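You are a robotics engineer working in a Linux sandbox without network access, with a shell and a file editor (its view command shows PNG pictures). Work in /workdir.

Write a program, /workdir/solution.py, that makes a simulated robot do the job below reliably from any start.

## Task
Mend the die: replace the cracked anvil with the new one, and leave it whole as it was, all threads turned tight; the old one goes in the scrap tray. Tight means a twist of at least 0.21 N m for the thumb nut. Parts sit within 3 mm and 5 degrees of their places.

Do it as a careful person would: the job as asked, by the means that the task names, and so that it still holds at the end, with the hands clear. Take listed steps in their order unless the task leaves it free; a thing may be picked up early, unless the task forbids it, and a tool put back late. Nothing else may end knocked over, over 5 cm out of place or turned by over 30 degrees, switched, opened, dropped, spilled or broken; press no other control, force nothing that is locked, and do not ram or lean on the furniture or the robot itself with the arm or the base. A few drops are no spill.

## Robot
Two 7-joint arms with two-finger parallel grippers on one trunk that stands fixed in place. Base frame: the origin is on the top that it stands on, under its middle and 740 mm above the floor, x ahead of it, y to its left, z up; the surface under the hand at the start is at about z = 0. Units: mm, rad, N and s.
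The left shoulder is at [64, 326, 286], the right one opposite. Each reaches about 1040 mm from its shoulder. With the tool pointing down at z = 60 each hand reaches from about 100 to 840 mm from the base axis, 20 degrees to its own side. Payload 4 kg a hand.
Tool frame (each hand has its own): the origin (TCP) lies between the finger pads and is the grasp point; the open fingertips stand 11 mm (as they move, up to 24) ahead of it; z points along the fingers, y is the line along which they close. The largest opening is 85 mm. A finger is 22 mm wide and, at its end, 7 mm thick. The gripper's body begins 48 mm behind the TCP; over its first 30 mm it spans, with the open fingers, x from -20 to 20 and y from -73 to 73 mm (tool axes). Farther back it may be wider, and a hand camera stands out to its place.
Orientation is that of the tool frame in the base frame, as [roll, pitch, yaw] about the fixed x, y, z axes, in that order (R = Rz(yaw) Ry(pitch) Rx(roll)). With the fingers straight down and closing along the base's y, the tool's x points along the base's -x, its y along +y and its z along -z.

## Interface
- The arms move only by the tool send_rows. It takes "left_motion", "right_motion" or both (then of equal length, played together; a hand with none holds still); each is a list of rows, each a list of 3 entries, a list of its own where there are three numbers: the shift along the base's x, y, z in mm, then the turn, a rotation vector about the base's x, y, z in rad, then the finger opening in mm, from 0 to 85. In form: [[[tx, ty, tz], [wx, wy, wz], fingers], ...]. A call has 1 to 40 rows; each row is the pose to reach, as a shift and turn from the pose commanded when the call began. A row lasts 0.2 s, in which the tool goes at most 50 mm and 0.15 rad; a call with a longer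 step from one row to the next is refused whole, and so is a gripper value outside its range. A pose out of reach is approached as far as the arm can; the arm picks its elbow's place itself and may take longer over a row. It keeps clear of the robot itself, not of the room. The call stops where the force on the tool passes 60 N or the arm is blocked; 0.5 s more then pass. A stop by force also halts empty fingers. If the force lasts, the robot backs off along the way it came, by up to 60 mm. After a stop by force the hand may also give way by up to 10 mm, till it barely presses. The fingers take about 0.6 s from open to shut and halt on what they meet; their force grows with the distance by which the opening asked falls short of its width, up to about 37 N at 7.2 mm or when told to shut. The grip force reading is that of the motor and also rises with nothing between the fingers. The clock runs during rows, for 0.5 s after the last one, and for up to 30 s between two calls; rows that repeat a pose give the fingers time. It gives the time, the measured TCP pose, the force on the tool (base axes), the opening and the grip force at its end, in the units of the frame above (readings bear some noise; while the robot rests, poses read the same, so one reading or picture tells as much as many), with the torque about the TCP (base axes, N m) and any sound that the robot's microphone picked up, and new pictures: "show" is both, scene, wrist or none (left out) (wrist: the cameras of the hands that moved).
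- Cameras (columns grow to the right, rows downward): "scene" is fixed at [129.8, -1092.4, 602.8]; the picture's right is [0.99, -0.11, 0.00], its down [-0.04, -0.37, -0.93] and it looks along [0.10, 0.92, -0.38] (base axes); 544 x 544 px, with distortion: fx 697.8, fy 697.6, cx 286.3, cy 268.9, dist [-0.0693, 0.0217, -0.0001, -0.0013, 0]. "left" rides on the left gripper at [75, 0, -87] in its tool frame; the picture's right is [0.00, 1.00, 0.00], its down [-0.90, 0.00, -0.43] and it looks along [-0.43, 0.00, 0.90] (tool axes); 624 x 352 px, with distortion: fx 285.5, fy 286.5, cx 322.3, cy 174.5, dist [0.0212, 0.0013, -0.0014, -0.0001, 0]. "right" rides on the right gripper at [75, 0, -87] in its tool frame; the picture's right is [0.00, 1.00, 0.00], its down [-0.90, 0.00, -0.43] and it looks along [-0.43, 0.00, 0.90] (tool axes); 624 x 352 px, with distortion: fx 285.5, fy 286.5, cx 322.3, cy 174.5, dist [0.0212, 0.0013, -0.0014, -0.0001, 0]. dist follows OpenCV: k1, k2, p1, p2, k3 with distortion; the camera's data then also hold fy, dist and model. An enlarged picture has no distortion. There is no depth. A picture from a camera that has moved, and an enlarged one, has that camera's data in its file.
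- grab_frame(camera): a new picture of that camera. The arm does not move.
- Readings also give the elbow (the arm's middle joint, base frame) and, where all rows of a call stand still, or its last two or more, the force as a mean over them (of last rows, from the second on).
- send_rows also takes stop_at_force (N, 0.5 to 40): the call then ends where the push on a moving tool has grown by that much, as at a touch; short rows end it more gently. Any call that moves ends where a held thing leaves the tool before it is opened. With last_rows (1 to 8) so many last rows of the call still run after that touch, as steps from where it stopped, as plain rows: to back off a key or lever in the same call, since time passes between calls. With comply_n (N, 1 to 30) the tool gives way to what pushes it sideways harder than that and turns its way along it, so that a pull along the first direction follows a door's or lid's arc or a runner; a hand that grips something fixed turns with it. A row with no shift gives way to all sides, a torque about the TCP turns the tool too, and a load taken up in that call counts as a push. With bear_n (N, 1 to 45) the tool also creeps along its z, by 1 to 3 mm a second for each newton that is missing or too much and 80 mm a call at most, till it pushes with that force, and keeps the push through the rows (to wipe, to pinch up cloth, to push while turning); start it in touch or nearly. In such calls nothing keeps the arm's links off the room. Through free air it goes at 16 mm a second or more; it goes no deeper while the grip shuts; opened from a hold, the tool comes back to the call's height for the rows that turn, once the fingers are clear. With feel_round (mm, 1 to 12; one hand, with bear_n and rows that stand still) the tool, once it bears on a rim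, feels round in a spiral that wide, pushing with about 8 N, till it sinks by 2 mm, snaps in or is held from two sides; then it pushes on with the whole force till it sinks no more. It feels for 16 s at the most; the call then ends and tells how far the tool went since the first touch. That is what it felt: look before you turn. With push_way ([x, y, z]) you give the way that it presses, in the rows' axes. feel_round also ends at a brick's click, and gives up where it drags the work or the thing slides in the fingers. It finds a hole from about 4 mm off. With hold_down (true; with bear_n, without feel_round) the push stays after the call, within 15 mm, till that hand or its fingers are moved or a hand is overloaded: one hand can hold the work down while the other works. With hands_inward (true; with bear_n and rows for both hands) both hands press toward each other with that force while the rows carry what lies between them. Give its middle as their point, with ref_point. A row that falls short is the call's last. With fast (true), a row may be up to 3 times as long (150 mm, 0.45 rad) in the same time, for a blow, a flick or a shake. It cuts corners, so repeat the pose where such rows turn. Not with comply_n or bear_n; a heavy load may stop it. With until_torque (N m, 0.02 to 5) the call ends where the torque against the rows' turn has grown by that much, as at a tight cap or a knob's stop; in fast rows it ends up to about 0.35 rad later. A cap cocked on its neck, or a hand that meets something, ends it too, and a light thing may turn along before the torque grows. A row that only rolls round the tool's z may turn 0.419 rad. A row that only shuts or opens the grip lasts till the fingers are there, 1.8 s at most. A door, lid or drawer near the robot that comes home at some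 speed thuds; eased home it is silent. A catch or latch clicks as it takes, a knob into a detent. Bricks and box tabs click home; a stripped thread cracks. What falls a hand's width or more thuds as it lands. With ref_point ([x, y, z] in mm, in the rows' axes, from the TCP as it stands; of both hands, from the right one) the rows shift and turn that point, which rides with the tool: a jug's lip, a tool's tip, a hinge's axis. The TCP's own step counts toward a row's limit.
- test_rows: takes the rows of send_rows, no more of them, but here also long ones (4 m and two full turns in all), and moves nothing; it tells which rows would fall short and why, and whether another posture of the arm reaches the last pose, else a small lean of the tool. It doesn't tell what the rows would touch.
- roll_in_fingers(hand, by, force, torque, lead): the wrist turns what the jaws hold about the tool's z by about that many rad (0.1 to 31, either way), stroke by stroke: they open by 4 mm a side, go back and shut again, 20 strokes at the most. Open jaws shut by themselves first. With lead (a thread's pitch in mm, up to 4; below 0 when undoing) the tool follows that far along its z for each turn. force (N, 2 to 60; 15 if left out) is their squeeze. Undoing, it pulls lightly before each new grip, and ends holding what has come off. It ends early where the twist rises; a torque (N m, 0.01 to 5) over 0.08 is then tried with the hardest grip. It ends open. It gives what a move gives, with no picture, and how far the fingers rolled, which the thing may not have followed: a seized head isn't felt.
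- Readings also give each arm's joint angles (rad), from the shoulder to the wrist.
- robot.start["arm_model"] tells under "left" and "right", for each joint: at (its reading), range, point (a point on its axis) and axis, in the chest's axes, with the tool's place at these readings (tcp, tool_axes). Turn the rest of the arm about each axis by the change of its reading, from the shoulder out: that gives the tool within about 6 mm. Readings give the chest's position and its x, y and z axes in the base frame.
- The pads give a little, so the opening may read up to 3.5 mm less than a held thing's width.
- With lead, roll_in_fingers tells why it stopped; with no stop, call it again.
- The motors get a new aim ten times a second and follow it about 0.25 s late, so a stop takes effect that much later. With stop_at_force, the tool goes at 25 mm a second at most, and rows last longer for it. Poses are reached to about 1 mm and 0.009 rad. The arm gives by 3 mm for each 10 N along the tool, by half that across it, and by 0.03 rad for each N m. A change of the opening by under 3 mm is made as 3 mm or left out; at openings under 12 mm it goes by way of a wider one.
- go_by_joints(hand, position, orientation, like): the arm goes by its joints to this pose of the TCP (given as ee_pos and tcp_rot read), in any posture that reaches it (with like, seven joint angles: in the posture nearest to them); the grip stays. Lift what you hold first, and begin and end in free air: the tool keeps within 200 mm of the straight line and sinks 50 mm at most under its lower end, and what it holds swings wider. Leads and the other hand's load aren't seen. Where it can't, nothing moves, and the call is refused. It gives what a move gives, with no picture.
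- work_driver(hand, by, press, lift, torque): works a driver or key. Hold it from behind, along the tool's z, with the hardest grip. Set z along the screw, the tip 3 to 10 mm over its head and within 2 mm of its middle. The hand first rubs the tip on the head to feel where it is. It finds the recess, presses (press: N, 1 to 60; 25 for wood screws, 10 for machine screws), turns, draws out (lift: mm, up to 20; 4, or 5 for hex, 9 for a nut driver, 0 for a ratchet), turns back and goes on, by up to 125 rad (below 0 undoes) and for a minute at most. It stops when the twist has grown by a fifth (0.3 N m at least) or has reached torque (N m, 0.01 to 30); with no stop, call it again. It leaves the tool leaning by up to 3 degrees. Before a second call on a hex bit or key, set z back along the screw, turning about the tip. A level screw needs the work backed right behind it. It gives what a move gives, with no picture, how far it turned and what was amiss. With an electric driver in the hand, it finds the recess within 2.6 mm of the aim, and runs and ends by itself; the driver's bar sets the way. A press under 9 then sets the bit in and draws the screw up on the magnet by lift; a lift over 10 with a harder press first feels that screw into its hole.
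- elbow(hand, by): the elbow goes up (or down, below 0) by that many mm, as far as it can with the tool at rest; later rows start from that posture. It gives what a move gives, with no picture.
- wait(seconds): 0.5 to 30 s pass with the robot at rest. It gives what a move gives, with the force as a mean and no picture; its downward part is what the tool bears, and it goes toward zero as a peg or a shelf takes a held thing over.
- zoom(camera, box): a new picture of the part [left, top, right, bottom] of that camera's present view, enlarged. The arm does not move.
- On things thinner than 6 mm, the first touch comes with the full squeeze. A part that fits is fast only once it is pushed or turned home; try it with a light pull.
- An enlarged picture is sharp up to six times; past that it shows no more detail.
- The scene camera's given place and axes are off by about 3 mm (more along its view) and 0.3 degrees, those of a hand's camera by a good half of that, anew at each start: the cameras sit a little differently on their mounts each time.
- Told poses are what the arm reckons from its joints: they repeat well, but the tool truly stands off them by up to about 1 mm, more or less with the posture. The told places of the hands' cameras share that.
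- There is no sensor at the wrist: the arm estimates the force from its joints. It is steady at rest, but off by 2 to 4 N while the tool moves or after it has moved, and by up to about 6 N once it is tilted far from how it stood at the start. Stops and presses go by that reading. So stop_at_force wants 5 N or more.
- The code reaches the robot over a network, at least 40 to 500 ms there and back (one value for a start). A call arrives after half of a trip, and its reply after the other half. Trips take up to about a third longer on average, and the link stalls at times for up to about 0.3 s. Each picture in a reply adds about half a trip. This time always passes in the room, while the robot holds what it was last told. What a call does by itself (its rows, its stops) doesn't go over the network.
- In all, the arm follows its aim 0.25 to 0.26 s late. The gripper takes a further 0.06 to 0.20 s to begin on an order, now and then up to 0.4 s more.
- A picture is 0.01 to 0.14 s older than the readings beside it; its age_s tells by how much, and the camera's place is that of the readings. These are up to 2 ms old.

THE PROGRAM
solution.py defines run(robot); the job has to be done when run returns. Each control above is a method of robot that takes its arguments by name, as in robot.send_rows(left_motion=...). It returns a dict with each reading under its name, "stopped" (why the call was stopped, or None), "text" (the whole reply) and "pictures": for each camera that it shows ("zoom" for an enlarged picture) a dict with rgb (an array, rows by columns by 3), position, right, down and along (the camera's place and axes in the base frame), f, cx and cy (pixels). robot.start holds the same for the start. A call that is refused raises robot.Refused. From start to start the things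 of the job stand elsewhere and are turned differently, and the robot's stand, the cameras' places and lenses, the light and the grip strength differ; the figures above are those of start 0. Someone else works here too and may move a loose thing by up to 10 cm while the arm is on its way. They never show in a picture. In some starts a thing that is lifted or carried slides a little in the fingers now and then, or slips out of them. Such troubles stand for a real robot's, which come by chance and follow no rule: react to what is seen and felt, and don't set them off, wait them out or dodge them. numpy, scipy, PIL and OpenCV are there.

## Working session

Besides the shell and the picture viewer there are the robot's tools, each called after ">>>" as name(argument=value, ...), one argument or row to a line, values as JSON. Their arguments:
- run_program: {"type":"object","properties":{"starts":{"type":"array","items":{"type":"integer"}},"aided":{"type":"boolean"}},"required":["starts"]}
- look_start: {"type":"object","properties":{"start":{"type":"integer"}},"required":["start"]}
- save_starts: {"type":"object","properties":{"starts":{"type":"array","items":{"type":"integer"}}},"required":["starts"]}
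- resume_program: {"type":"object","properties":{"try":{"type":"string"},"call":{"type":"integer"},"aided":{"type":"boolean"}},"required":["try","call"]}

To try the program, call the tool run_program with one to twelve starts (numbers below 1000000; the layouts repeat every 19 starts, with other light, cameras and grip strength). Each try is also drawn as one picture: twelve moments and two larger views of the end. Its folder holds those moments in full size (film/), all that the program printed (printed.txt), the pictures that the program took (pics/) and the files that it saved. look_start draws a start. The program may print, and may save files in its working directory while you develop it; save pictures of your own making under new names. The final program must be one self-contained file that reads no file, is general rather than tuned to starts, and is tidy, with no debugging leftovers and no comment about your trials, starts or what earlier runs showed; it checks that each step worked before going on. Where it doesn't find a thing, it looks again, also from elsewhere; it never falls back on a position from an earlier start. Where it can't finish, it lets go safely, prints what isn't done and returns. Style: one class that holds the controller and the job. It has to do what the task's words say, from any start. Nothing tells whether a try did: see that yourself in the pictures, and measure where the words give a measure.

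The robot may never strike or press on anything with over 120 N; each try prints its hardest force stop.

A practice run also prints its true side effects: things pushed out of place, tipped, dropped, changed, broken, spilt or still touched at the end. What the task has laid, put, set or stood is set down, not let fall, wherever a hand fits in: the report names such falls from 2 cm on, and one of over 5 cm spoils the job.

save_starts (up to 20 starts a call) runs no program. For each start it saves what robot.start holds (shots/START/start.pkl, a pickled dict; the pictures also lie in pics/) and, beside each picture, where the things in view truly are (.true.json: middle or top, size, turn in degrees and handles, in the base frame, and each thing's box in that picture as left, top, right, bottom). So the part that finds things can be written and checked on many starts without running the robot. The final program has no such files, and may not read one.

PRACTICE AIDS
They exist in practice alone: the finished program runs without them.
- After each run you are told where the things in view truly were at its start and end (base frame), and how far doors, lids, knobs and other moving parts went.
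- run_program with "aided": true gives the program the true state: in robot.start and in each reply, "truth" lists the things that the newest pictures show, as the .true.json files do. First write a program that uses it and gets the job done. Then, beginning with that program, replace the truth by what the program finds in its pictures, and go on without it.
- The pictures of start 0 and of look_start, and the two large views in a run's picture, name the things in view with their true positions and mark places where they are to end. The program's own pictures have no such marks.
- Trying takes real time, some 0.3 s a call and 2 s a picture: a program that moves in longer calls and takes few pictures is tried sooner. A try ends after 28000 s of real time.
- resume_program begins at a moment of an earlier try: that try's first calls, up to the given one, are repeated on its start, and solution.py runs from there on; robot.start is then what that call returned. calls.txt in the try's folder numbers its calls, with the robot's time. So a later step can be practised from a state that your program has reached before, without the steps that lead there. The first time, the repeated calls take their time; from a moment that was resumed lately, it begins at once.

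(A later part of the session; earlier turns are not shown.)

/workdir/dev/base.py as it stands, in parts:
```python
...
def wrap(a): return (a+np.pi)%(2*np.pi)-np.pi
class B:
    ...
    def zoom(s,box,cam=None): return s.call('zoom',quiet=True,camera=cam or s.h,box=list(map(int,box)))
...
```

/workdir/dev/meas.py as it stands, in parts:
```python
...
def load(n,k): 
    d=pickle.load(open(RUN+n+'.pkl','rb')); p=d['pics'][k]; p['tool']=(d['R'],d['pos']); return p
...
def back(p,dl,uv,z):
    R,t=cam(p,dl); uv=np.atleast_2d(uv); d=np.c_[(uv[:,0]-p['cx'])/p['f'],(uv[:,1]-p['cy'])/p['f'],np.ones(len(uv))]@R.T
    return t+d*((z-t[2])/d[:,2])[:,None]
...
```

```bash
cd /workdir
cat > dev/e.py <<'E'
def run(robot):
    out={}
    last=robot.start
    def rise():
        rows={}
        for h in('left','right'):
            dz=420-last[h+'_ee_pos'][2]
            rows[h+'_motion']=[[[0,0,dz*(i+1)/5],[0,0,0],85] for i in range(5)]
        return robot.send_rows(**rows)
    last=rise()
    views=[]
    def look(h,r):
        p=robot.zoom(camera=h,box=[0,0,624,352])['pictures']['zoom']
        p['hand']=h; p['pos']=r[h+'_ee_pos']; p['rot']=r[h+'_tcp_rot']; views.append(p)
    def go(h,x,y,z,yaw):
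        s=1 if h=='right' else -1
        az=np.arctan2(y+330*s,x-60)
        r=robot.go_by_joints(hand=h,position=[x,y,z],orientation=[np.pi,0,yaw],like=[s*az,.3,0,1.3,0,1.6,s*wrap(yaw-az)])
        print(h,r['time_s'],r[h+'_ee_pos'],r[h+'_joint angles'],r['stopped'])
        return r
    order=('right','left') if last['right_ee_pos'][1]+last['left_ee_pos'][1]>0 else ('left','right')
    for h in order[::-1]:
        s=1 if h=='right' else -1
        r=go(h,450,-300*s,460,-s*np.pi/2); 
    for h in order:
        s=1 if h=='right' else -1
        look(h,r)
    for h in order:
        s=1 if h=='right' else -1
        r=robot.send_rows(**{h+'_motion':[[[0,s*250*(i+1)/7,0],[0,0,0],85] for i in range(7)]}); look(h,r)
        print(r[h+'_ee_pos'],r['stopped'])
        r=robot.send_rows(**{h+'_motion':[[[0,-s*250*(i+1)/7,0],[0,0,0],85] for i in range(7)]})
    views.append(robot.zoom(camera='scene',box=[0,0,544,544])['pictures']['zoom'])
    t=time.time(); r=robot.test_rows(right_motion=[[[0,0,-300],[0,0,0],85],[[-440,310,-300],[0,0,0],85],[[500,0,-300],[0,0,0],85]]); print(time.time()-t,r)
    t=time.time(); r=robot.test_rows(right_motion=[[[0,0,-300],[0,0,0],85],[[0,0,-300],[0,0,3],85]]); print(time.time()-t,r)
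    pickle.dump(dict(views=views,truth=robot.start['truth']),open('survey.pkl','wb'))
E
cat dev/base.py dev/e.py > solution.py
```

```text
(no output)
```

>>> run_program(
  starts=[0,2,13],
  aided=true,
)

```text
start 0: the program ran to its end; ended at 37 s after 14 calls; force stops 0; side effects: none; picture: runs/009_start0/film.png
truly, at the start (base frame, mm): die shoe middle [253.0, 86.0, 50.0], turned -118.0 degrees; anvil middle [104.0, -27.0, 14.0], turned 45.0 degrees; stripper plate middle [253.0, 86.0, 37.0], turned -118.0 degrees; die spring middle [282.0, 141.0, 56.0], turned -118.0 degrees; die spring middle [224.0, 31.0, 56.0], turned -118.0 degrees; punch plate middle [253.0, 86.0, 71.0], turned -118.0 degrees; thumb nut middle [282.0, 141.0, 94.0], turned -118.0 degrees; thumb nut middle [224.0, 31.0, 94.0], turned -118.0 degrees; cracked anvil middle [253.0, 86.0, 29.0], turned -118.0 degrees; scrap tray inside top [309.0, -168.0, 4.0], turned -150.0 degrees; die leaflet middle [551.0, -49.0, 133.0], turned -80.0 degrees; scrap tray middle [309.0, -168.0, 14.0], turned -150.0 degrees; stripper rest middle [195.0, 270.0, 6.0], turned -90.0 degrees; card block middle [370.0, 450.0, 7.0], turned -178.0 degrees
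truly, at the end (base frame, mm): die shoe middle [253.0, 86.0, 50.0], turned -118.0 degrees; anvil middle [104.0, -27.0, 14.0], turned 45.0 degrees; stripper plate middle [253.0, 86.0, 37.0], turned -118.0 degrees; die spring middle [282.0, 141.0, 56.0], turned -118.0 degrees; die spring middle [224.0, 31.0, 56.0], turned -118.0 degrees; punch plate middle [253.0, 86.0, 71.0], turned -118.0 degrees; thumb nut middle [282.0, 141.0, 94.0], turned -118.0 degrees; thumb nut middle [224.0, 31.0, 94.0], turned -118.0 degrees; cracked anvil middle [253.0, 86.0, 29.0], turned -118.0 degrees; scrap tray inside top [309.0, -168.0, 4.0], turned -150.0 degrees
.0, 37.0], 'size': [156.0, 50.0, 6.0], 'yaw': -118.0, 'tilt': 0, 'foot_top_z': [34.0, 40.0]}, {'name': 'die spring', 'centre': [282.0, 141.0, 56.0], 'size': [22.0, 21.0, 32.0], 'yaw': -118.0, 'tilt': 0, 'foot_top_z': [40.0, 72.0]}, {'name': 'die spring', 'centre': [224.0, 31.0, 56.0], 'size': [22.0, 21.0, 32.0], 'yaw': -118.0, 'tilt': 0, 'foot_top_z': [40.0, 72.0]}, {'name': 'punch plate', 'centre': [253.0, 86.0, 71.0], 'size': [156.0, 50.0, 30.0], 'yaw': -118.0, 'tilt': 0, 'foot_top_z': [56.0, 86.0]}, {'name': 'thumb nut', 'centre': [282.0, 141.0, 94.0], 'size': [30.0, 29.0, 16.0], 'yaw': -118.0, 'tilt': 0, 'foot_top_z': [86.0, 102.0]}, {'name': 'thumb nut', 'centre': [224.0, 31.0, 94.0], 'size': [30.0, 29.0, 16.0], 'yaw': -118.0, 'tilt': 0, 'foot_top_z': [86.0, 102.0]}, {'name': 'cracked anvil', 'centre': [253.0, 86.0, 29.0], 'size': [46.0, 34.0, 27.0], 'yaw': -118.0, 'tilt': 0, 'foot_top_z': [16.0, 43.0]}, {'name': 'scrap tray inside', 'top': [309.0, -168.0, 4.0], 'size': [116.0, 96.0], 'yaw': -150.0}], 'pictures': {}}
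0.36164212226867676 {'stopped': None, 'text': 'every row is in reach', 'every row is in reach': '', 'truth': [{'name': 'die shoe', 'centre': [253.0, 86.0, 50.0], 'size': [180.0, 96.0, 100.0], 'yaw': -118.0, 'tilt': 0, 'foot_top_z': [0.0, 101.0]}, {'name': 'anvil', 'centre': [104.0, -27.0, 14.0], 'size': [46.0, 34.0, 27.0], 'yaw': 45.0, 'tilt': 0, 'foot_top_z': [0.0, 27.0]}, {'name': 'stripper plate', 'centre': [253.0, 86.0, 37.0], 'size': [156.0, 50.0, 6.0], 'yaw': -118.0, 'tilt': 0, 'foot_top_z': [34.0, 40.0]}, {'name': 'die spring', 'centre': [282.0, 141.0, 56.0], 'size': [22.0, 21.0, 32.0], 'yaw': -118.0, 'tilt': 0, 'foot_top_z': [40.0, 72.0]}, {'name': 'die spring', 'centre': [224.0, 31.0, 56.0], 'size': [22.0, 21.0, 32.0], 'yaw': -118.0, 'tilt': 0, 'foot_top_z': [40.0, 72.0]}, {'name': 'punch plate', 'centre': [253.0, 86.0, 71.0], 'size': [156.0, 50.0, 30.0], 'yaw': -118.0, 'tilt': 0, 'foot_top_z': [56.0, 86.0]}, {'name': 'thumb nut', 'centre': [282.0, 141.0, 94.0], 'size': [30.0, 29.0, 16.0], 'yaw': -118.0, 'tilt': 0, 'foot_top_z': [86.0, 102.0]}, {'name': 'thumb nut', 'centre': [224.0, 31.0, 94.0], 'size': [30.0, 29.0, 16.0], 'yaw': -118.0, 'tilt': 0, 'foot_top_z': [86.0, 102.0]}, {'name': 'cracked anvil', 'centre': [253.0, 86.0, 29.0], 'size': [46.0, 34.0, 27.0], 'yaw': -118.0, 'tilt': 0, 'foot_top_z': [16.0, 43.0]}, {'name': 'scrap tray inside', 'top': [309.0, -168.0, 4.0], 'size': [116.0, 96.0], 'yaw': -150.0}], 'pictures': {}}

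start 2: the program ran to its end; ended at 39 s after 14 calls; force stops 0; side effects: none; picture: runs/009_start2/film.png
truly, at the start (base frame, mm): die shoe middle [282.0, -17.0, 50.0], turned -128.0 degrees; anvil middle [294.0, -207.0, 14.0], turned 60.0 degrees; stripper plate middle [282.0, -17.0, 37.0], turned -128.0 degrees; die spring middle [320.0, 32.0, 56.0], turned -128.0 degrees; die spring middle [243.0, -65.0, 56.0], turned -128.0 degrees; punch plate middle [282.0, -17.0, 71.0], turned -128.0 degrees; thumb nut middle [320.0, 32.0, 94.0], turned -128.0 degrees; thumb nut middle [243.0, -65.0, 94.0], turned -128.0 degrees; cracked anvil middle [282.0, -17.0, 29.0], turned -128.0 degrees; scrap tray inside top [43.0, -147.0, 4.0], turned 45.0 degrees; die leaflet middle [572.0, -82.0, 133.0], turned -79.0 degrees; stripper rest middle [195.0, 170.0, 6.0], turned -90.0 degrees
truly, at the end (base frame, mm): die shoe middle [282.0, -17.0, 50.0], turned -128.0 degrees; anvil middle [294.0, -207.0, 14.0], turned 60.0 degrees; stripper plate middle [282.0, -17.0, 37.0], turned -128.0 degrees; die spring middle [320.0, 32.0, 56.0], turned -128.0 degrees; die spring middle [243.0, -65.0, 56.0], turned -128.0 degrees; punch plate middle [282.0, -17.0, 71.0], turned -128.0 degrees; thumb nut middle [320.0, 32.0, 94.0], turned -128.0 degrees; thumb nut middle [243.0, -65.0, 94.0], turned -128.0 degrees; cracked anvil middle [282.0, -17.0, 29.0], turned -128.0 degrees; scrap tray inside top [43.0, -147.0, 4.0], turned 45.0 degrees
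0, 37.0], 'size': [156.0, 50.0, 6.0], 'yaw': -128.0, 'tilt': 0, 'foot_top_z': [34.0, 40.0]}, {'name': 'die spring', 'centre': [320.0, 32.0, 56.0], 'size': [22.0, 21.0, 32.0], 'yaw': -128.0, 'tilt': 0, 'foot_top_z': [40.0, 72.0]}, {'name': 'die spring', 'centre': [243.0, -65.0, 56.0], 'size': [22.0, 21.0, 32.0], 'yaw': -128.0, 'tilt': 0, 'foot_top_z': [40.0, 72.0]}, {'name': 'punch plate', 'centre': [282.0, -17.0, 71.0], 'size': [156.0, 50.0, 30.0], 'yaw': -128.0, 'tilt': 0, 'foot_top_z': [56.0, 86.0]}, {'name': 'thumb nut', 'centre': [320.0, 32.0, 94.0], 'size': [30.0, 29.0, 16.0], 'yaw': -128.0, 'tilt': 0, 'foot_top_z': [86.0, 102.0]}, {'name': 'thumb nut', 'centre': [243.0, -65.0, 94.0], 'size': [30.0, 29.0, 16.0], 'yaw': -128.0, 'tilt': 0, 'foot_top_z': [86.0, 102.0]}, {'name': 'cracked anvil', 'centre': [282.0, -17.0, 29.0], 'size': [46.0, 34.0, 27.0], 'yaw': -128.0, 'tilt': 0, 'foot_top_z': [16.0, 43.0]}, {'name': 'scrap tray inside', 'top': [43.0, -147.0, 4.0], 'size': [116.0, 96.0], 'yaw': 45.0}], 'pictures': {}}
0.16014671325683594 {'stopped': None, 'text': 'every row is in reach', 'every row is in reach': '', 'truth': [{'name': 'die shoe', 'centre': [282.0, -17.0, 50.0], 'size': [180.0, 96.0, 100.0], 'yaw': -128.0, 'tilt': 0, 'foot_top_z': [0.0, 101.0]}, {'name': 'anvil', 'centre': [294.0, -207.0, 14.0], 'size': [46.0, 34.0, 27.0], 'yaw': 60.0, 'tilt': 0, 'foot_top_z': [0.0, 27.0]}, {'name': 'stripper plate', 'centre': [282.0, -17.0, 37.0], 'size': [156.0, 50.0, 6.0], 'yaw': -128.0, 'tilt': 0, 'foot_top_z': [34.0, 40.0]}, {'name': 'die spring', 'centre': [320.0, 32.0, 56.0], 'size': [22.0, 21.0, 32.0], 'yaw': -128.0, 'tilt': 0, 'foot_top_z': [40.0, 72.0]}, {'name': 'die spring', 'centre': [243.0, -65.0, 56.0], 'size': [22.0, 21.0, 32.0], 'yaw': -128.0, 'tilt': 0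, 'foot_top_z': [40.0, 72.0]}, {'name': 'punch plate', 'centre': [282.0, -17.0, 71.0], 'size': [156.0, 50.0, 30.0], 'yaw': -128.0, 'tilt': 0, 'foot_top_z': [56.0, 86.0]}, {'name': 'thumb nut', 'centre': [320.0, 32.0, 94.0], 'size': [30.0, 29.0, 16.0], 'yaw': -128.0, 'tilt': 0, 'foot_top_z': [86.0, 102.0]}, {'name': 'thumb nut', 'centre': [243.0, -65.0, 94.0], 'size': [30.0, 29.0, 16.0], 'yaw': -128.0, 'tilt': 0, 'foot_top_z': [86.0, 102.0]}, {'name': 'cracked anvil', 'centre': [282.0, -17.0, 29.0], 'size': [46.0, 34.0, 27.0], 'yaw': -128.0, 'tilt': 0, 'foot_top_z': [16.0, 43.0]}, {'name': 'scrap tray inside', 'top': [43.0, -147.0, 4.0], 'size': [116.0, 96.0], 'yaw': 45.0}], 'pictures': {}}

start 13: the program ran to its end; ended at 42 s after 14 calls; force stops 0; side effects: none; picture: runs/009_start13/film.png
truly, at the start (base frame, mm): die shoe middle [608.0, -235.0, 50.0], turned 76.0 degrees; anvil middle [789.0, -113.0, 14.0], turned 178.0 degrees; stripper plate middle [608.0, -235.0, 37.0], turned 76.0 degrees; die spring middle [593.0, -295.0, 56.0], turned 76.0 degrees; die spring middle [623.0, -174.0, 56.0], turned 76.0 degrees; punch plate middle [608.0, -235.0, 71.0], turned 76.0 degrees; thumb nut middle [593.0, -295.0, 94.0], turned 76.0 degrees; thumb nut middle [623.0, -174.0, 94.0], turned 76.0 degrees; cracked anvil middle [608.0, -235.0, 29.0], turned 76.0 degrees; scrap tray inside top [946.0, -59.0, 4.0], turned 34.0 degrees; die leaflet middle [650.0, 235.0, 133.0], turned -11.0 degrees; stripper rest middle [430.0, -105.0, 6.0], turned 0.0 degrees; card block middle [250.0, 70.0, 7.0], turned -88.0 degrees
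truly, at the end (base frame, mm): die shoe middle [608.0, -235.0, 50.0], turned 76.0 degrees; anvil middle [789.0, -113.0, 14.0], turned 178.0 degrees; stripper plate middle [608.0, -235.0, 37.0], turned 76.0 degrees; die spring middle [593.0, -295.0, 56.0], turned 76.0 degrees; die spring middle [623.0, -174.0, 56.0], turned 76.0 degrees; punch plate middle [608.0, -235.0, 71.0], turned 76.0 degrees; thumb nut middle [593.0, -295.0, 94.0], turned 76.0 degrees; thumb nut middle [623.0, -174.0, 94.0], turned 76.0 degrees; cracked anvil middle [608.0, -235.0, 29.0], turned 76.0 degrees; scrap tray inside top [946.0, -59.0, 4.0], turned 34.0 degrees; die leaflet middle [650.0, 235.0, 133.0], turned -11.0 degrees
4.0, 56.0], 'size': [22.0, 21.0, 32.0], 'yaw': 76.0, 'tilt': 0, 'foot_top_z': [40.0, 72.0]}, {'name': 'punch plate', 'centre': [608.0, -235.0, 71.0], 'size': [156.0, 50.0, 30.0], 'yaw': 76.0, 'tilt': 0, 'foot_top_z': [56.0, 86.0]}, {'name': 'thumb nut', 'centre': [593.0, -295.0, 94.0], 'size': [30.0, 29.0, 16.0], 'yaw': 76.0, 'tilt': 0, 'foot_top_z': [86.0, 102.0]}, {'name': 'thumb nut', 'centre': [623.0, -174.0, 94.0], 'size': [30.0, 29.0, 16.0], 'yaw': 76.0, 'tilt': 0, 'foot_top_z': [86.0, 102.0]}, {'name': 'cracked anvil', 'centre': [608.0, -235.0, 29.0], 'size': [46.0, 34.0, 27.0], 'yaw': 76.0, 'tilt': 0, 'foot_top_z': [16.0, 43.0]}, {'name': 'scrap tray inside', 'top': [946.0, -59.0, 4.0], 'size': [116.0, 96.0], 'yaw': 34.0}, {'name': 'die leaflet', 'centre': [650.0, 235.0, 133.0], 'size': [420.0, 193.0, 265.0], 'yaw': -11.0, 'tilt': 0, 'foot_top_z': [0.0, 265.0]}], 'pictures': {}}
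0.2085874080657959 {'stopped': None, 'text': 'every row is in reach', 'every row is in reach': '', 'truth': [{'name': 'die shoe', 'centre': [608.0, -235.0, 50.0], 'size': [180.0, 96.0, 100.0], 'yaw': 76.0, 'tilt': 0, 'foot_top_z': [0.0, 101.0]}, {'name': 'anvil', 'centre': [789.0, -113.0, 14.0], 'size': [46.0, 34.0, 27.0], 'yaw': 178.0, 'tilt': 0, 'foot_top_z': [0.0, 27.0]}, {'name': 'stripper plate', 'centre': [608.0, -235.0, 37.0], 'size': [156.0, 50.0, 6.0], 'yaw': 76.0, 'tilt': 0, 'foot_top_z': [34.0, 40.0]}, {'name': 'die spring', 'centre': [593.0, -295.0, 56.0], 'size': [22.0, 21.0, 32.0], 'yaw': 76.0, 'tilt': 0, 'foot_top_z': [40.0, 72.0]}, {'name': 'die spring', 'centre': [623.0, -174.0, 56.0], 'size': [22.0, 21.0, 32.0], 'yaw': 76.0, 'tilt': 0, 'foot_top_z': [40.0, 72.0]}, {'name': 'punch plate', 'centre': [608.0, -235.0, 71.0], 'size': [156.0, 50.0, 30.0], 'yaw': 76.0, 'tilt': 0, 'foot_top_z': [56.0, 86.0]}, {'name': 'thumb nut', 'centre': [593.0, -295.0, 94.0], 'size': [30.0, 29.0, 16.0], 'yaw': 76.0, 'tilt': 0, 'foot_top_z': [86.0, 102.0]}, {'name': 'thumb nut', 'centre': [623.0, -174.0, 94.0], 'size': [30.0, 29.0, 16.0], 'yaw': 76.0, 'tilt': 0, 'foot_top_z': [86.0, 102.0]}, {'name': 'cracked anvil', 'centre': [608.0, -235.0, 29.0], 'size': [46.0, 34.0, 27.0], 'yaw': 76.0, 'tilt': 0, 'foot_top_z': [16.0, 43.0]}, {'name': 'scrap tray inside', 'top': [946.0, -59.0, 4.0], 'size': [116.0, 96.0], 'yaw': 34.0}, {'name': 'die leaflet', 'centre': [650.0, 235.0, 133.0], 'size': [420.0, 193.0, 265.0], 'yaw': -11.0, 'tilt': 0, 'foot_top_z': [0.0, 265.0]}], 'pictures': {}}
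```

```bash
cd /workdir; ls runs; python3 - <<'E'
import pickle,glob,numpy as np,cv2
rows=[]
for f in sorted(glob.glob('runs/*/survey.pkl')):
    v=pickle.load(open(f,'rb'))['views']; rows.append(np.hstack([p['rgb'] for p in v[:4]]))
    print({k:x for k,x in v[0].items() if k!='rgb'})
cv2.imwrite('/tmp/a.png',cv2.resize(np.vstack(rows)[...,::-1],None,fx=.8,fy=.8,interpolation=cv2.INTER_AREA))
E
```

```text
002_start1
003_start1
004_start1
005_start1
006_start1
007_start1
008_start1
009_start0
009_start13
009_start2
{'position': array([ 450.3, -373.9,  548.2]), 'right': array([-1.0e+00, -6.3e-03,  9.0e-04]), 'down': array([-0.0053,  0.9033,  0.4289]), 'along': array([-0.0035,  0.4289, -0.9034]), 'f': 287.3, 'cx': 317.5, 'cy': 173.1, 'age_s': 0.042, 'hand': 'right', 'pos': [450.2, -299.8, 460.2], 'rot': [3.14, -0.004, -1.566]}
{'position': array([449.3, 375.5, 547.5]), 'right': array([1.0e+00, 5.0e-04, 2.3e-03]), 'down': array([-6.000e-04, -9.038e-01,  4.280e-01]), 'along': array([ 0.0023, -0.428 , -0.9037]), 'f': 287.3, 'cx': 317.5, 'cy': 173.1, 'age_s': 0.035, 'hand': 'left', 'pos': [449.5, 299.8, 460.2], 'rot': [3.138, -0.003, 1.571]}
{'position': array([450.1, 375.4, 547.3]), 'right': array([ 1.    , -0.0018, -0.0019]), 'down': array([-8.000e-04, -9.027e-01,  4.303e-01]), 'along': array([-0.0025, -0.4302, -0.9027]), 'f': 287.3, 'cx': 317.5, 'cy': 173.1, 'age_s': 0.036, 'hand': 'left', 'pos': [450.0, 300.1, 459.5], 'rot': [-3.14, 0.0, 1.569]}
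```

View /tmp/a.png

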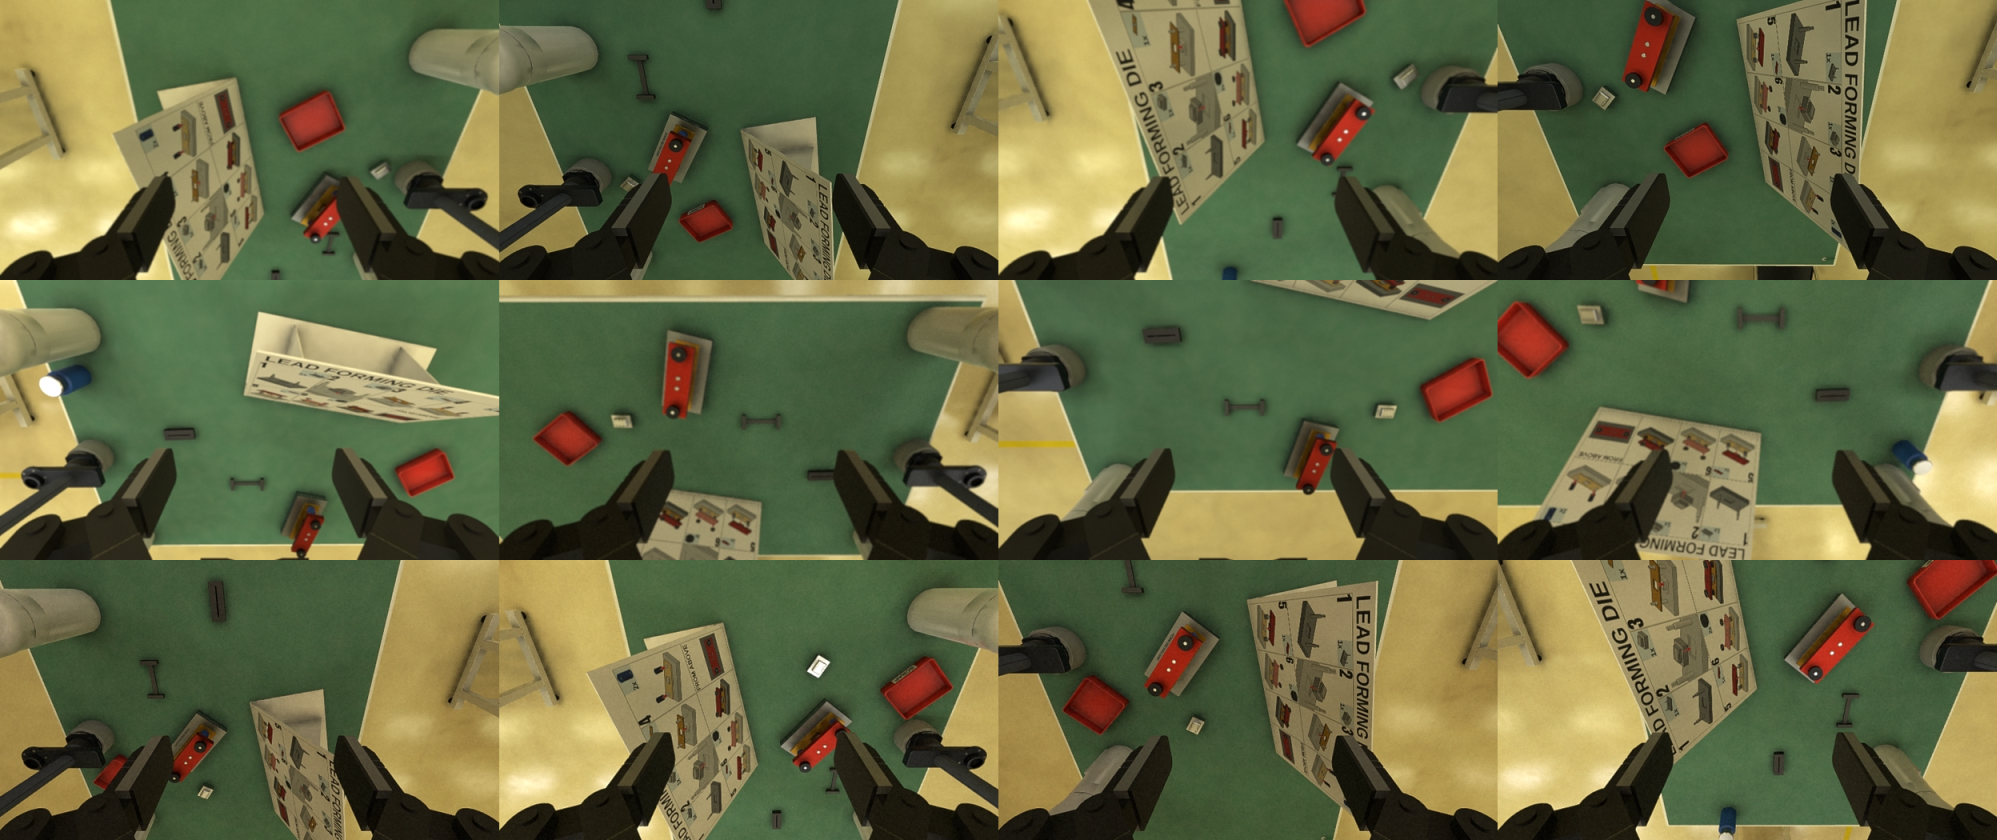

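```bash
cd /workdir; grep -h -o "'text': '[^}]*" runs/009_start0/printed.txt | cut -c1-700 | head -1; head -6 runs/009_start13/printed.txt | cut -c1-150
python3 - <<'E'
s=open('dev/e.py').read()
s='\n'.join(l for l in s.split('\n') if 'print(' not in l)
s=s.replace("truth=robot.start['truth']","truth=robot.start['truth']+robot.wait(seconds=.5)['truth']+allt").replace("views.append(p)","views.append(p); allt.extend(robot.grab_frame(camera=h)['truth'])").replace("    views=[]","    views=[]; allt=[]")
open('dev/e.py','w').write(s)
E
cat dev/base.py dev/e.py > solution.py
```

```text
'text': 'every row is in reach', 'every row is in reach': '', 'truth': [{'name': 'die shoe', 'centre': [253.0, 86.0, 50.0], 'size': [180.0, 96.0, 100.0], 'yaw': -118.0, 'tilt': 0, 'foot_top_z': [0.0, 101.0]
right 14.8 [450.4, -300.6, 460.2] [0.086, 0.204, 0.021, 1.134, -0.005, 1.803, -1.641] None
left 27.8 [449.5, 299.8, 460.2] [0.105, 0.199, 0.04, 1.141, -0.005, 1.798, -1.639] None
[449.2, 49.1, 459.2] None
[450.0, -50.7, 460.4] None
0.792003870010376 {'stopped': None, 'text': "right hand would fall short: row 2, 3 (row 2: the arm would meet the robot's body; short by 64.0 mm and 0
0.2085874080657959 {'stopped': None, 'text': 'every row is in reach', 'every row is in reach': '', 'truth': [{'name': 'die shoe', 'centre': [608.0, -2
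```

>>> run_program(
  starts=[20,22,23,24,25,26,27,28],
  aided=true,
)

```text
start 20: the program ran to its end; ended at 40 s after 17 calls; force stops 0; side effects: none; picture: runs/010_start20/film.png
truly, at the start (base frame, mm): die shoe middle [540.0, -41.0, 50.0], turned 67.0 degrees; anvil middle [527.0, -180.0, 14.0], turned -8.0 degrees; stripper plate middle [540.0, -41.0, 37.0], turned 67.0 degrees; die spring middle [516.0, -98.0, 56.0], turned 67.0 degrees; die spring middle [564.0, 17.0, 56.0], turned 67.0 degrees; punch plate middle [540.0, -41.0, 71.0], turned 67.0 degrees; thumb nut middle [516.0, -98.0, 94.0], turned 67.0 degrees; thumb nut middle [564.0, 17.0, 94.0], turned 67.0 degrees; cracked anvil middle [540.0, -41.0, 29.0], turned 67.0 degrees; scrap tray inside top [558.0, 151.0, 4.0], turned 91.0 degrees; stripper rest middle [505.0, -270.0, 6.0], turned 90.0 degrees; scrap tray middle [558.0, 151.0, 14.0], turned 91.0 degrees; die leaflet middle [209.0, -13.0, 133.0], turned 106.0 degrees
truly, at the end (base frame, mm): die shoe middle [540.0, -41.0, 50.0], turned 67.0 degrees; anvil middle [527.0, -180.0, 14.0], turned -8.0 degrees; stripper plate middle [540.0, -41.0, 37.0], turned 67.0 degrees; die spring middle [516.0, -98.0, 56.0], turned 67.0 degrees; die spring middle [564.0, 17.0, 56.0], turned 67.0 degrees; punch plate middle [540.0, -41.0, 71.0], turned 67.0 degrees; thumb nut middle [516.0, -98.0, 94.0], turned 67.0 degrees; thumb nut middle [564.0, 17.0, 94.0], turned 67.0 degrees; cracked anvil middle [540.0, -41.0, 29.0], turned 67.0 degrees; scrap tray inside top [558.0, 151.0, 4.0], turned 91.0 degrees

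start 22: the program ran to its end; ended at 43 s after 17 calls; force stops 0; side effects: none; picture: runs/010_start22/film.png
truly, at the start (base frame, mm): die shoe middle [243.0, 51.0, 50.0], turned -80.0 degrees; anvil middle [51.0, 104.0, 14.0], turned -178.0 degrees; stripper plate middle [243.0, 51.0, 37.0], turned -80.0 degrees; die spring middle [231.0, 112.0, 56.0], turned -80.0 degrees; punch plate middle [243.0, 51.0, 71.0], turned -80.0 degrees; thumb nut middle [231.0, 112.0, 94.0], turned -80.0 degrees; thumb nut middle [254.0, -10.0, 94.0], turned -80.0 degrees; scrap tray inside top [115.0, -160.0, 4.0], turned -57.0 degrees; die leaflet middle [525.0, 149.0, 133.0], turned -92.0 degrees; stripper rest middle [145.0, 320.0, 6.0], turned -90.0 degrees; scrap tray middle [115.0, -160.0, 14.0], turned -57.0 degrees; card block middle [320.0, 500.0, 7.0], turned -178.0 degrees
truly, at the end (base frame, mm): die shoe middle [243.0, 51.0, 50.0], turned -80.0 degrees; anvil middle [51.0, 104.0, 14.0], turned -178.0 degrees; stripper plate middle [243.0, 51.0, 37.0], turned -80.0 degrees; die spring middle [231.0, 112.0, 56.0], turned -80.0 degrees; die spring middle [254.0, -10.0, 56.0], turned -80.0 degrees; punch plate middle [243.0, 51.0, 71.0], turned -80.0 degrees; thumb nut middle [231.0, 112.0, 94.0], turned -80.0 degrees; thumb nut middle [254.0, -10.0, 94.0], turned -80.0 degrees; scrap tray inside top [115.0, -160.0, 4.0], turned -57.0 degrees; die leaflet middle [525.0, 149.0, 133.0], turned -92.0 degrees

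start 23: the program ran to its end; ended at 36 s after 17 calls; force stops 0; side effects: none; picture: runs/010_start23/film.png
truly, at the start (base frame, mm): die shoe middle [238.0, 201.0, 50.0], turned -74.0 degrees; anvil middle [133.0, 12.0, 14.0], turned 116.0 degrees; stripper plate middle [238.0, 201.0, 37.0], turned -74.0 degrees; die spring middle [222.0, 261.0, 56.0], turned -74.0 degrees; die spring middle [255.0, 141.0, 56.0], turned -74.0 degrees; punch plate middle [238.0, 201.0, 71.0], turned -74.0 degrees; thumb nut middle [222.0, 261.0, 94.0], turned -74.0 degrees; thumb nut middle [255.0, 141.0, 94.0], turned -74.0 degrees; scrap tray inside top [160.0, -118.0, 4.0], turned -57.0 degrees; die leaflet middle [516.0, 95.0, 133.0], turned -76.0 degrees; card block middle [370.0, 550.0, 7.0], turned -178.0 degrees; stripper rest middle [195.0, 370.0, 6.0], turned -90.0 degrees
truly, at the end (base frame, mm): die shoe middle [238.0, 201.0, 50.0], turned -74.0 degrees; anvil middle [133.0, 12.0, 14.0], turned 116.0 degrees; stripper plate middle [238.0, 201.0, 37.0], turned -74.0 degrees; die spring middle [255.0, 141.0, 56.0], turned -74.0 degrees; punch plate middle [238.0, 201.0, 71.0], turned -74.0 degrees; thumb nut middle [222.0, 261.0, 94.0], turned -74.0 degrees; thumb nut middle [255.0, 141.0, 94.0], turned -74.0 degrees; scrap tray inside top [160.0, -118.0, 4.0], turned -57.0 degrees; die leaflet middle [516.0, 95.0, 133.0], turned -76.0 degrees

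start 24: the program ran to its end; ended at 32 s after 17 calls; force stops 0; side effects: none; picture: runs/010_start24/film.png
truly, at the start (base frame, mm): die shoe middle [152.0, 132.0, 50.0], turned -72.0 degrees; anvil middle [293.0, -3.0, 14.0], turned -131.0 degrees; stripper plate middle [152.0, 132.0, 37.0], turned -72.0 degrees; die spring middle [133.0, 190.0, 56.0], turned -72.0 degrees; die spring middle [172.0, 73.0, 56.0], turned -72.0 degrees; punch plate middle [152.0, 132.0, 71.0], turned -72.0 degrees; thumb nut middle [133.0, 190.0, 94.0], turned -72.0 degrees; thumb nut middle [172.0, 73.0, 94.0], turned -72.0 degrees; cracked anvil middle [152.0, 132.0, 29.0], turned -72.0 degrees; die leaflet middle [502.0, 76.0, 133.0], turned -70.0 degrees; card block middle [370.0, 550.0, 7.0], turned -178.0 degrees; alcohol dispenser middle [530.0, 770.0, 46.0], turned 176.0 degrees; scrap tray middle [123.0, -144.0, 14.0], turned -115.0 degrees; stripper rest middle [195.0, 370.0, 6.0], turned -90.0 degrees
truly, at the end (base frame, mm): die shoe middle [152.0, 132.0, 50.0], turned -72.0 degrees; anvil middle [293.0, -3.0, 14.0], turned -131.0 degrees; stripper plate middle [152.0, 132.0, 37.0], turned -72.0 degrees; die spring middle [133.0, 190.0, 56.0], turned -72.0 degrees; die spring middle [172.0, 73.0, 56.0], turned -72.0 degrees; punch plate middle [152.0, 132.0, 71.0], turned -72.0 degrees; thumb nut middle [133.0, 190.0, 94.0], turned -72.0 degrees; thumb nut middle [172.0, 73.0, 94.0], turned -72.0 degrees; cracked anvil middle [152.0, 132.0, 29.0], turned -72.0 degrees; scrap tray inside top [123.0, -144.0, 4.0], turned -115.0 degrees; die leaflet middle [502.0, 76.0, 133.0], turned -70.0 degrees

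start 25: the program ran to its end; ended at 39 s after 17 calls; force stops 0; side effects: none; picture: runs/010_start25/film.png
truly, at the start (base frame, mm): die shoe middle [583.0, 89.0, 50.0], turned 139.0 degrees; anvil middle [439.0, -55.0, 14.0], turned 63.0 degrees; stripper plate middle [583.0, 89.0, 37.0], turned 139.0 degrees; die spring middle [630.0, 48.0, 56.0], turned 139.0 degrees; die spring middle [537.0, 130.0, 56.0], turned 139.0 degrees; punch plate middle [583.0, 89.0, 71.0], turned 139.0 degrees; thumb nut middle [630.0, 48.0, 94.0], turned 139.0 degrees; thumb nut middle [537.0, 130.0, 94.0], turned 139.0 degrees; cracked anvil middle [583.0, 89.0, 29.0], turned 139.0 degrees; scrap tray inside top [263.0, 153.0, 4.0], turned -148.0 degrees; die leaflet middle [550.0, -286.0, 133.0], turned -169.0 degrees; scrap tray middle [263.0, 153.0, 14.0], turned -148.0 degrees
truly, at the end (base frame, mm): die shoe middle [583.0, 89.0, 50.0], turned 139.0 degrees; anvil middle [439.0, -55.0, 14.0], turned 63.0 degrees; stripper plate middle [583.0, 89.0, 37.0], turned 139.0 degrees; die spring middle [630.0, 48.0, 56.0], turned 139.0 degrees; die spring middle [537.0, 130.0, 56.0], turned 139.0 degrees; punch plate middle [583.0, 89.0, 71.0], turned 139.0 degrees; thumb nut middle [630.0, 48.0, 94.0], turned 139.0 degrees; thumb nut middle [537.0, 130.0, 94.0], turned 139.0 degrees; cracked anvil middle [583.0, 89.0, 29.0], turned 139.0 degrees; scrap tray inside top [263.0, 153.0, 4.0], turned -148.0 degrees; die leaflet middle [550.0, -286.0, 133.0], turned -169.0 degrees

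start 26: the program ran to its end; ended at 41 s after 17 calls; force stops 0; side effects: none; picture: runs/010_start26/film.png
truly, at the start (base frame, mm): die shoe middle [475.0, -58.0, 50.0], turned 87.0 degrees; anvil middle [449.0, 92.0, 14.0], turned 178.0 degrees; stripper plate middle [475.0, -58.0, 37.0], turned 87.0 degrees; die spring middle [471.0, -119.0, 56.0], turned 87.0 degrees; die spring middle [478.0, 4.0, 56.0], turned 87.0 degrees; punch plate middle [475.0, -58.0, 71.0], turned 87.0 degrees; thumb nut middle [471.0, -119.0, 94.0], turned 87.0 degrees; thumb nut middle [478.0, 4.0, 94.0], turned 87.0 degrees; cracked anvil middle [475.0, -58.0, 29.0], turned 87.0 degrees; scrap tray inside top [556.0, 335.0, 4.0], turned 80.0 degrees; die leaflet middle [234.0, 40.0, 133.0], turned 80.0 degrees; stripper rest middle [505.0, -220.0, 6.0], turned 90.0 degrees; scrap tray middle [556.0, 335.0, 14.0], turned 80.0 degrees; card block middle [330.0, -400.0, 7.0], turned 2.0 degrees
truly, at the end (base frame, mm): die shoe middle [475.0, -58.0, 50.0], turned 87.0 degrees; anvil middle [449.0, 92.0, 14.0], turned 178.0 degrees; stripper plate middle [475.0, -58.0, 37.0], turned 87.0 degrees; die spring middle [471.0, -119.0, 56.0], turned 87.0 degrees; die spring middle [478.0, 4.0, 56.0], turned 87.0 degrees; punch plate middle [475.0, -58.0, 71.0], turned 87.0 degrees; thumb nut middle [471.0, -119.0, 94.0], turned 87.0 degrees; thumb nut middle [478.0, 4.0, 94.0], turned 87.0 degrees; cracked anvil middle [475.0, -58.0, 29.0], turned 87.0 degrees; scrap tray inside top [556.0, 335.0, 4.0], turned 80.0 degrees

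start 27: the program ran to its end; ended at 31 s after 17 calls; force stops 0; side effects: none; picture: runs/010_start27/film.png
truly, at the start (base frame, mm): die shoe middle [601.0, 117.0, 50.0], turned 101.0 degrees; anvil middle [401.0, -83.0, 14.0], turned -114.0 degrees; stripper plate middle [601.0, 117.0, 37.0], turned 101.0 degrees; die spring middle [614.0, 56.0, 56.0], turned 101.0 degrees; die spring middle [589.0, 177.0, 56.0], turned 101.0 degrees; punch plate middle [601.0, 117.0, 71.0], turned 101.0 degrees; thumb nut middle [614.0, 56.0, 94.0], turned 101.0 degrees; thumb nut middle [589.0, 177.0, 94.0], turned 101.0 degrees; cracked anvil middle [601.0, 117.0, 29.0], turned 101.0 degrees; scrap tray inside top [439.0, 166.0, 4.0], turned -27.0 degrees; stripper rest middle [505.0, -220.0, 6.0], turned 90.0 degrees; die leaflet middle [190.0, 51.0, 133.0], turned 97.0 degrees; scrap tray middle [439.0, 166.0, 14.0], turned -27.0 degrees
truly, at the end (base frame, mm): die shoe middle [601.0, 117.0, 50.0], turned 101.0 degrees; anvil middle [401.0, -83.0, 14.0], turned -114.0 degrees; stripper plate middle [601.0, 117.0, 37.0], turned 101.0 degrees; die spring middle [614.0, 56.0, 56.0], turned 101.0 degrees; die spring middle [589.0, 177.0, 56.0], turned 101.0 degrees; punch plate middle [601.0, 117.0, 71.0], turned 101.0 degrees; thumb nut middle [614.0, 56.0, 94.0], turned 101.0 degrees; thumb nut middle [589.0, 177.0, 94.0], turned 101.0 degrees; cracked anvil middle [601.0, 117.0, 29.0], turned 101.0 degrees; scrap tray inside top [439.0, 166.0, 4.0], turned -27.0 degrees

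start 28: the program ran to its end; ended at 42 s after 17 calls; force stops 0; side effects: none; picture: runs/010_start28/film.png
truly, at the start (base frame, mm): die shoe middle [311.0, 91.0, 50.0], turned -69.0 degrees; anvil middle [162.0, -1.0, 14.0], turned -56.0 degrees; stripper plate middle [311.0, 91.0, 37.0], turned -69.0 degrees; die spring middle [289.0, 149.0, 56.0], turned -69.0 degrees; die spring middle [333.0, 33.0, 56.0], turned -69.0 degrees; punch plate middle [311.0, 91.0, 71.0], turned -69.0 degrees; thumb nut middle [289.0, 149.0, 94.0], turned -69.0 degrees; thumb nut middle [333.0, 33.0, 94.0], turned -69.0 degrees; cracked anvil middle [311.0, 91.0, 29.0], turned -69.0 degrees; scrap tray inside top [235.0, -175.0, 4.0], turned 41.0 degrees; die leaflet middle [581.0, 42.0, 133.0], turned -108.0 degrees; stripper rest middle [195.0, 270.0, 6.0], turned -90.0 degrees; card block middle [370.0, 450.0, 7.0], turned -178.0 degrees; scrap tray middle [235.0, -175.0, 14.0], turned 41.0 degrees
truly, at the end (base frame, mm): die shoe middle [311.0, 91.0, 50.0], turned -69.0 degrees; anvil middle [162.0, -1.0, 14.0], turned -56.0 degrees; stripper plate middle [311.0, 91.0, 37.0], turned -69.0 degrees; die spring middle [289.0, 149.0, 56.0], turned -69.0 degrees; die spring middle [333.0, 33.0, 56.0], turned -69.0 degrees; punch plate middle [311.0, 91.0, 71.0], turned -69.0 degrees; thumb nut middle [289.0, 149.0, 94.0], turned -69.0 degrees; thumb nut middle [333.0, 33.0, 94.0], turned -69.0 degrees; cracked anvil middle [311.0, 91.0, 29.0], turned -69.0 degrees; scrap tray inside top [235.0, -175.0, 4.0], turned 41.0 degrees
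```

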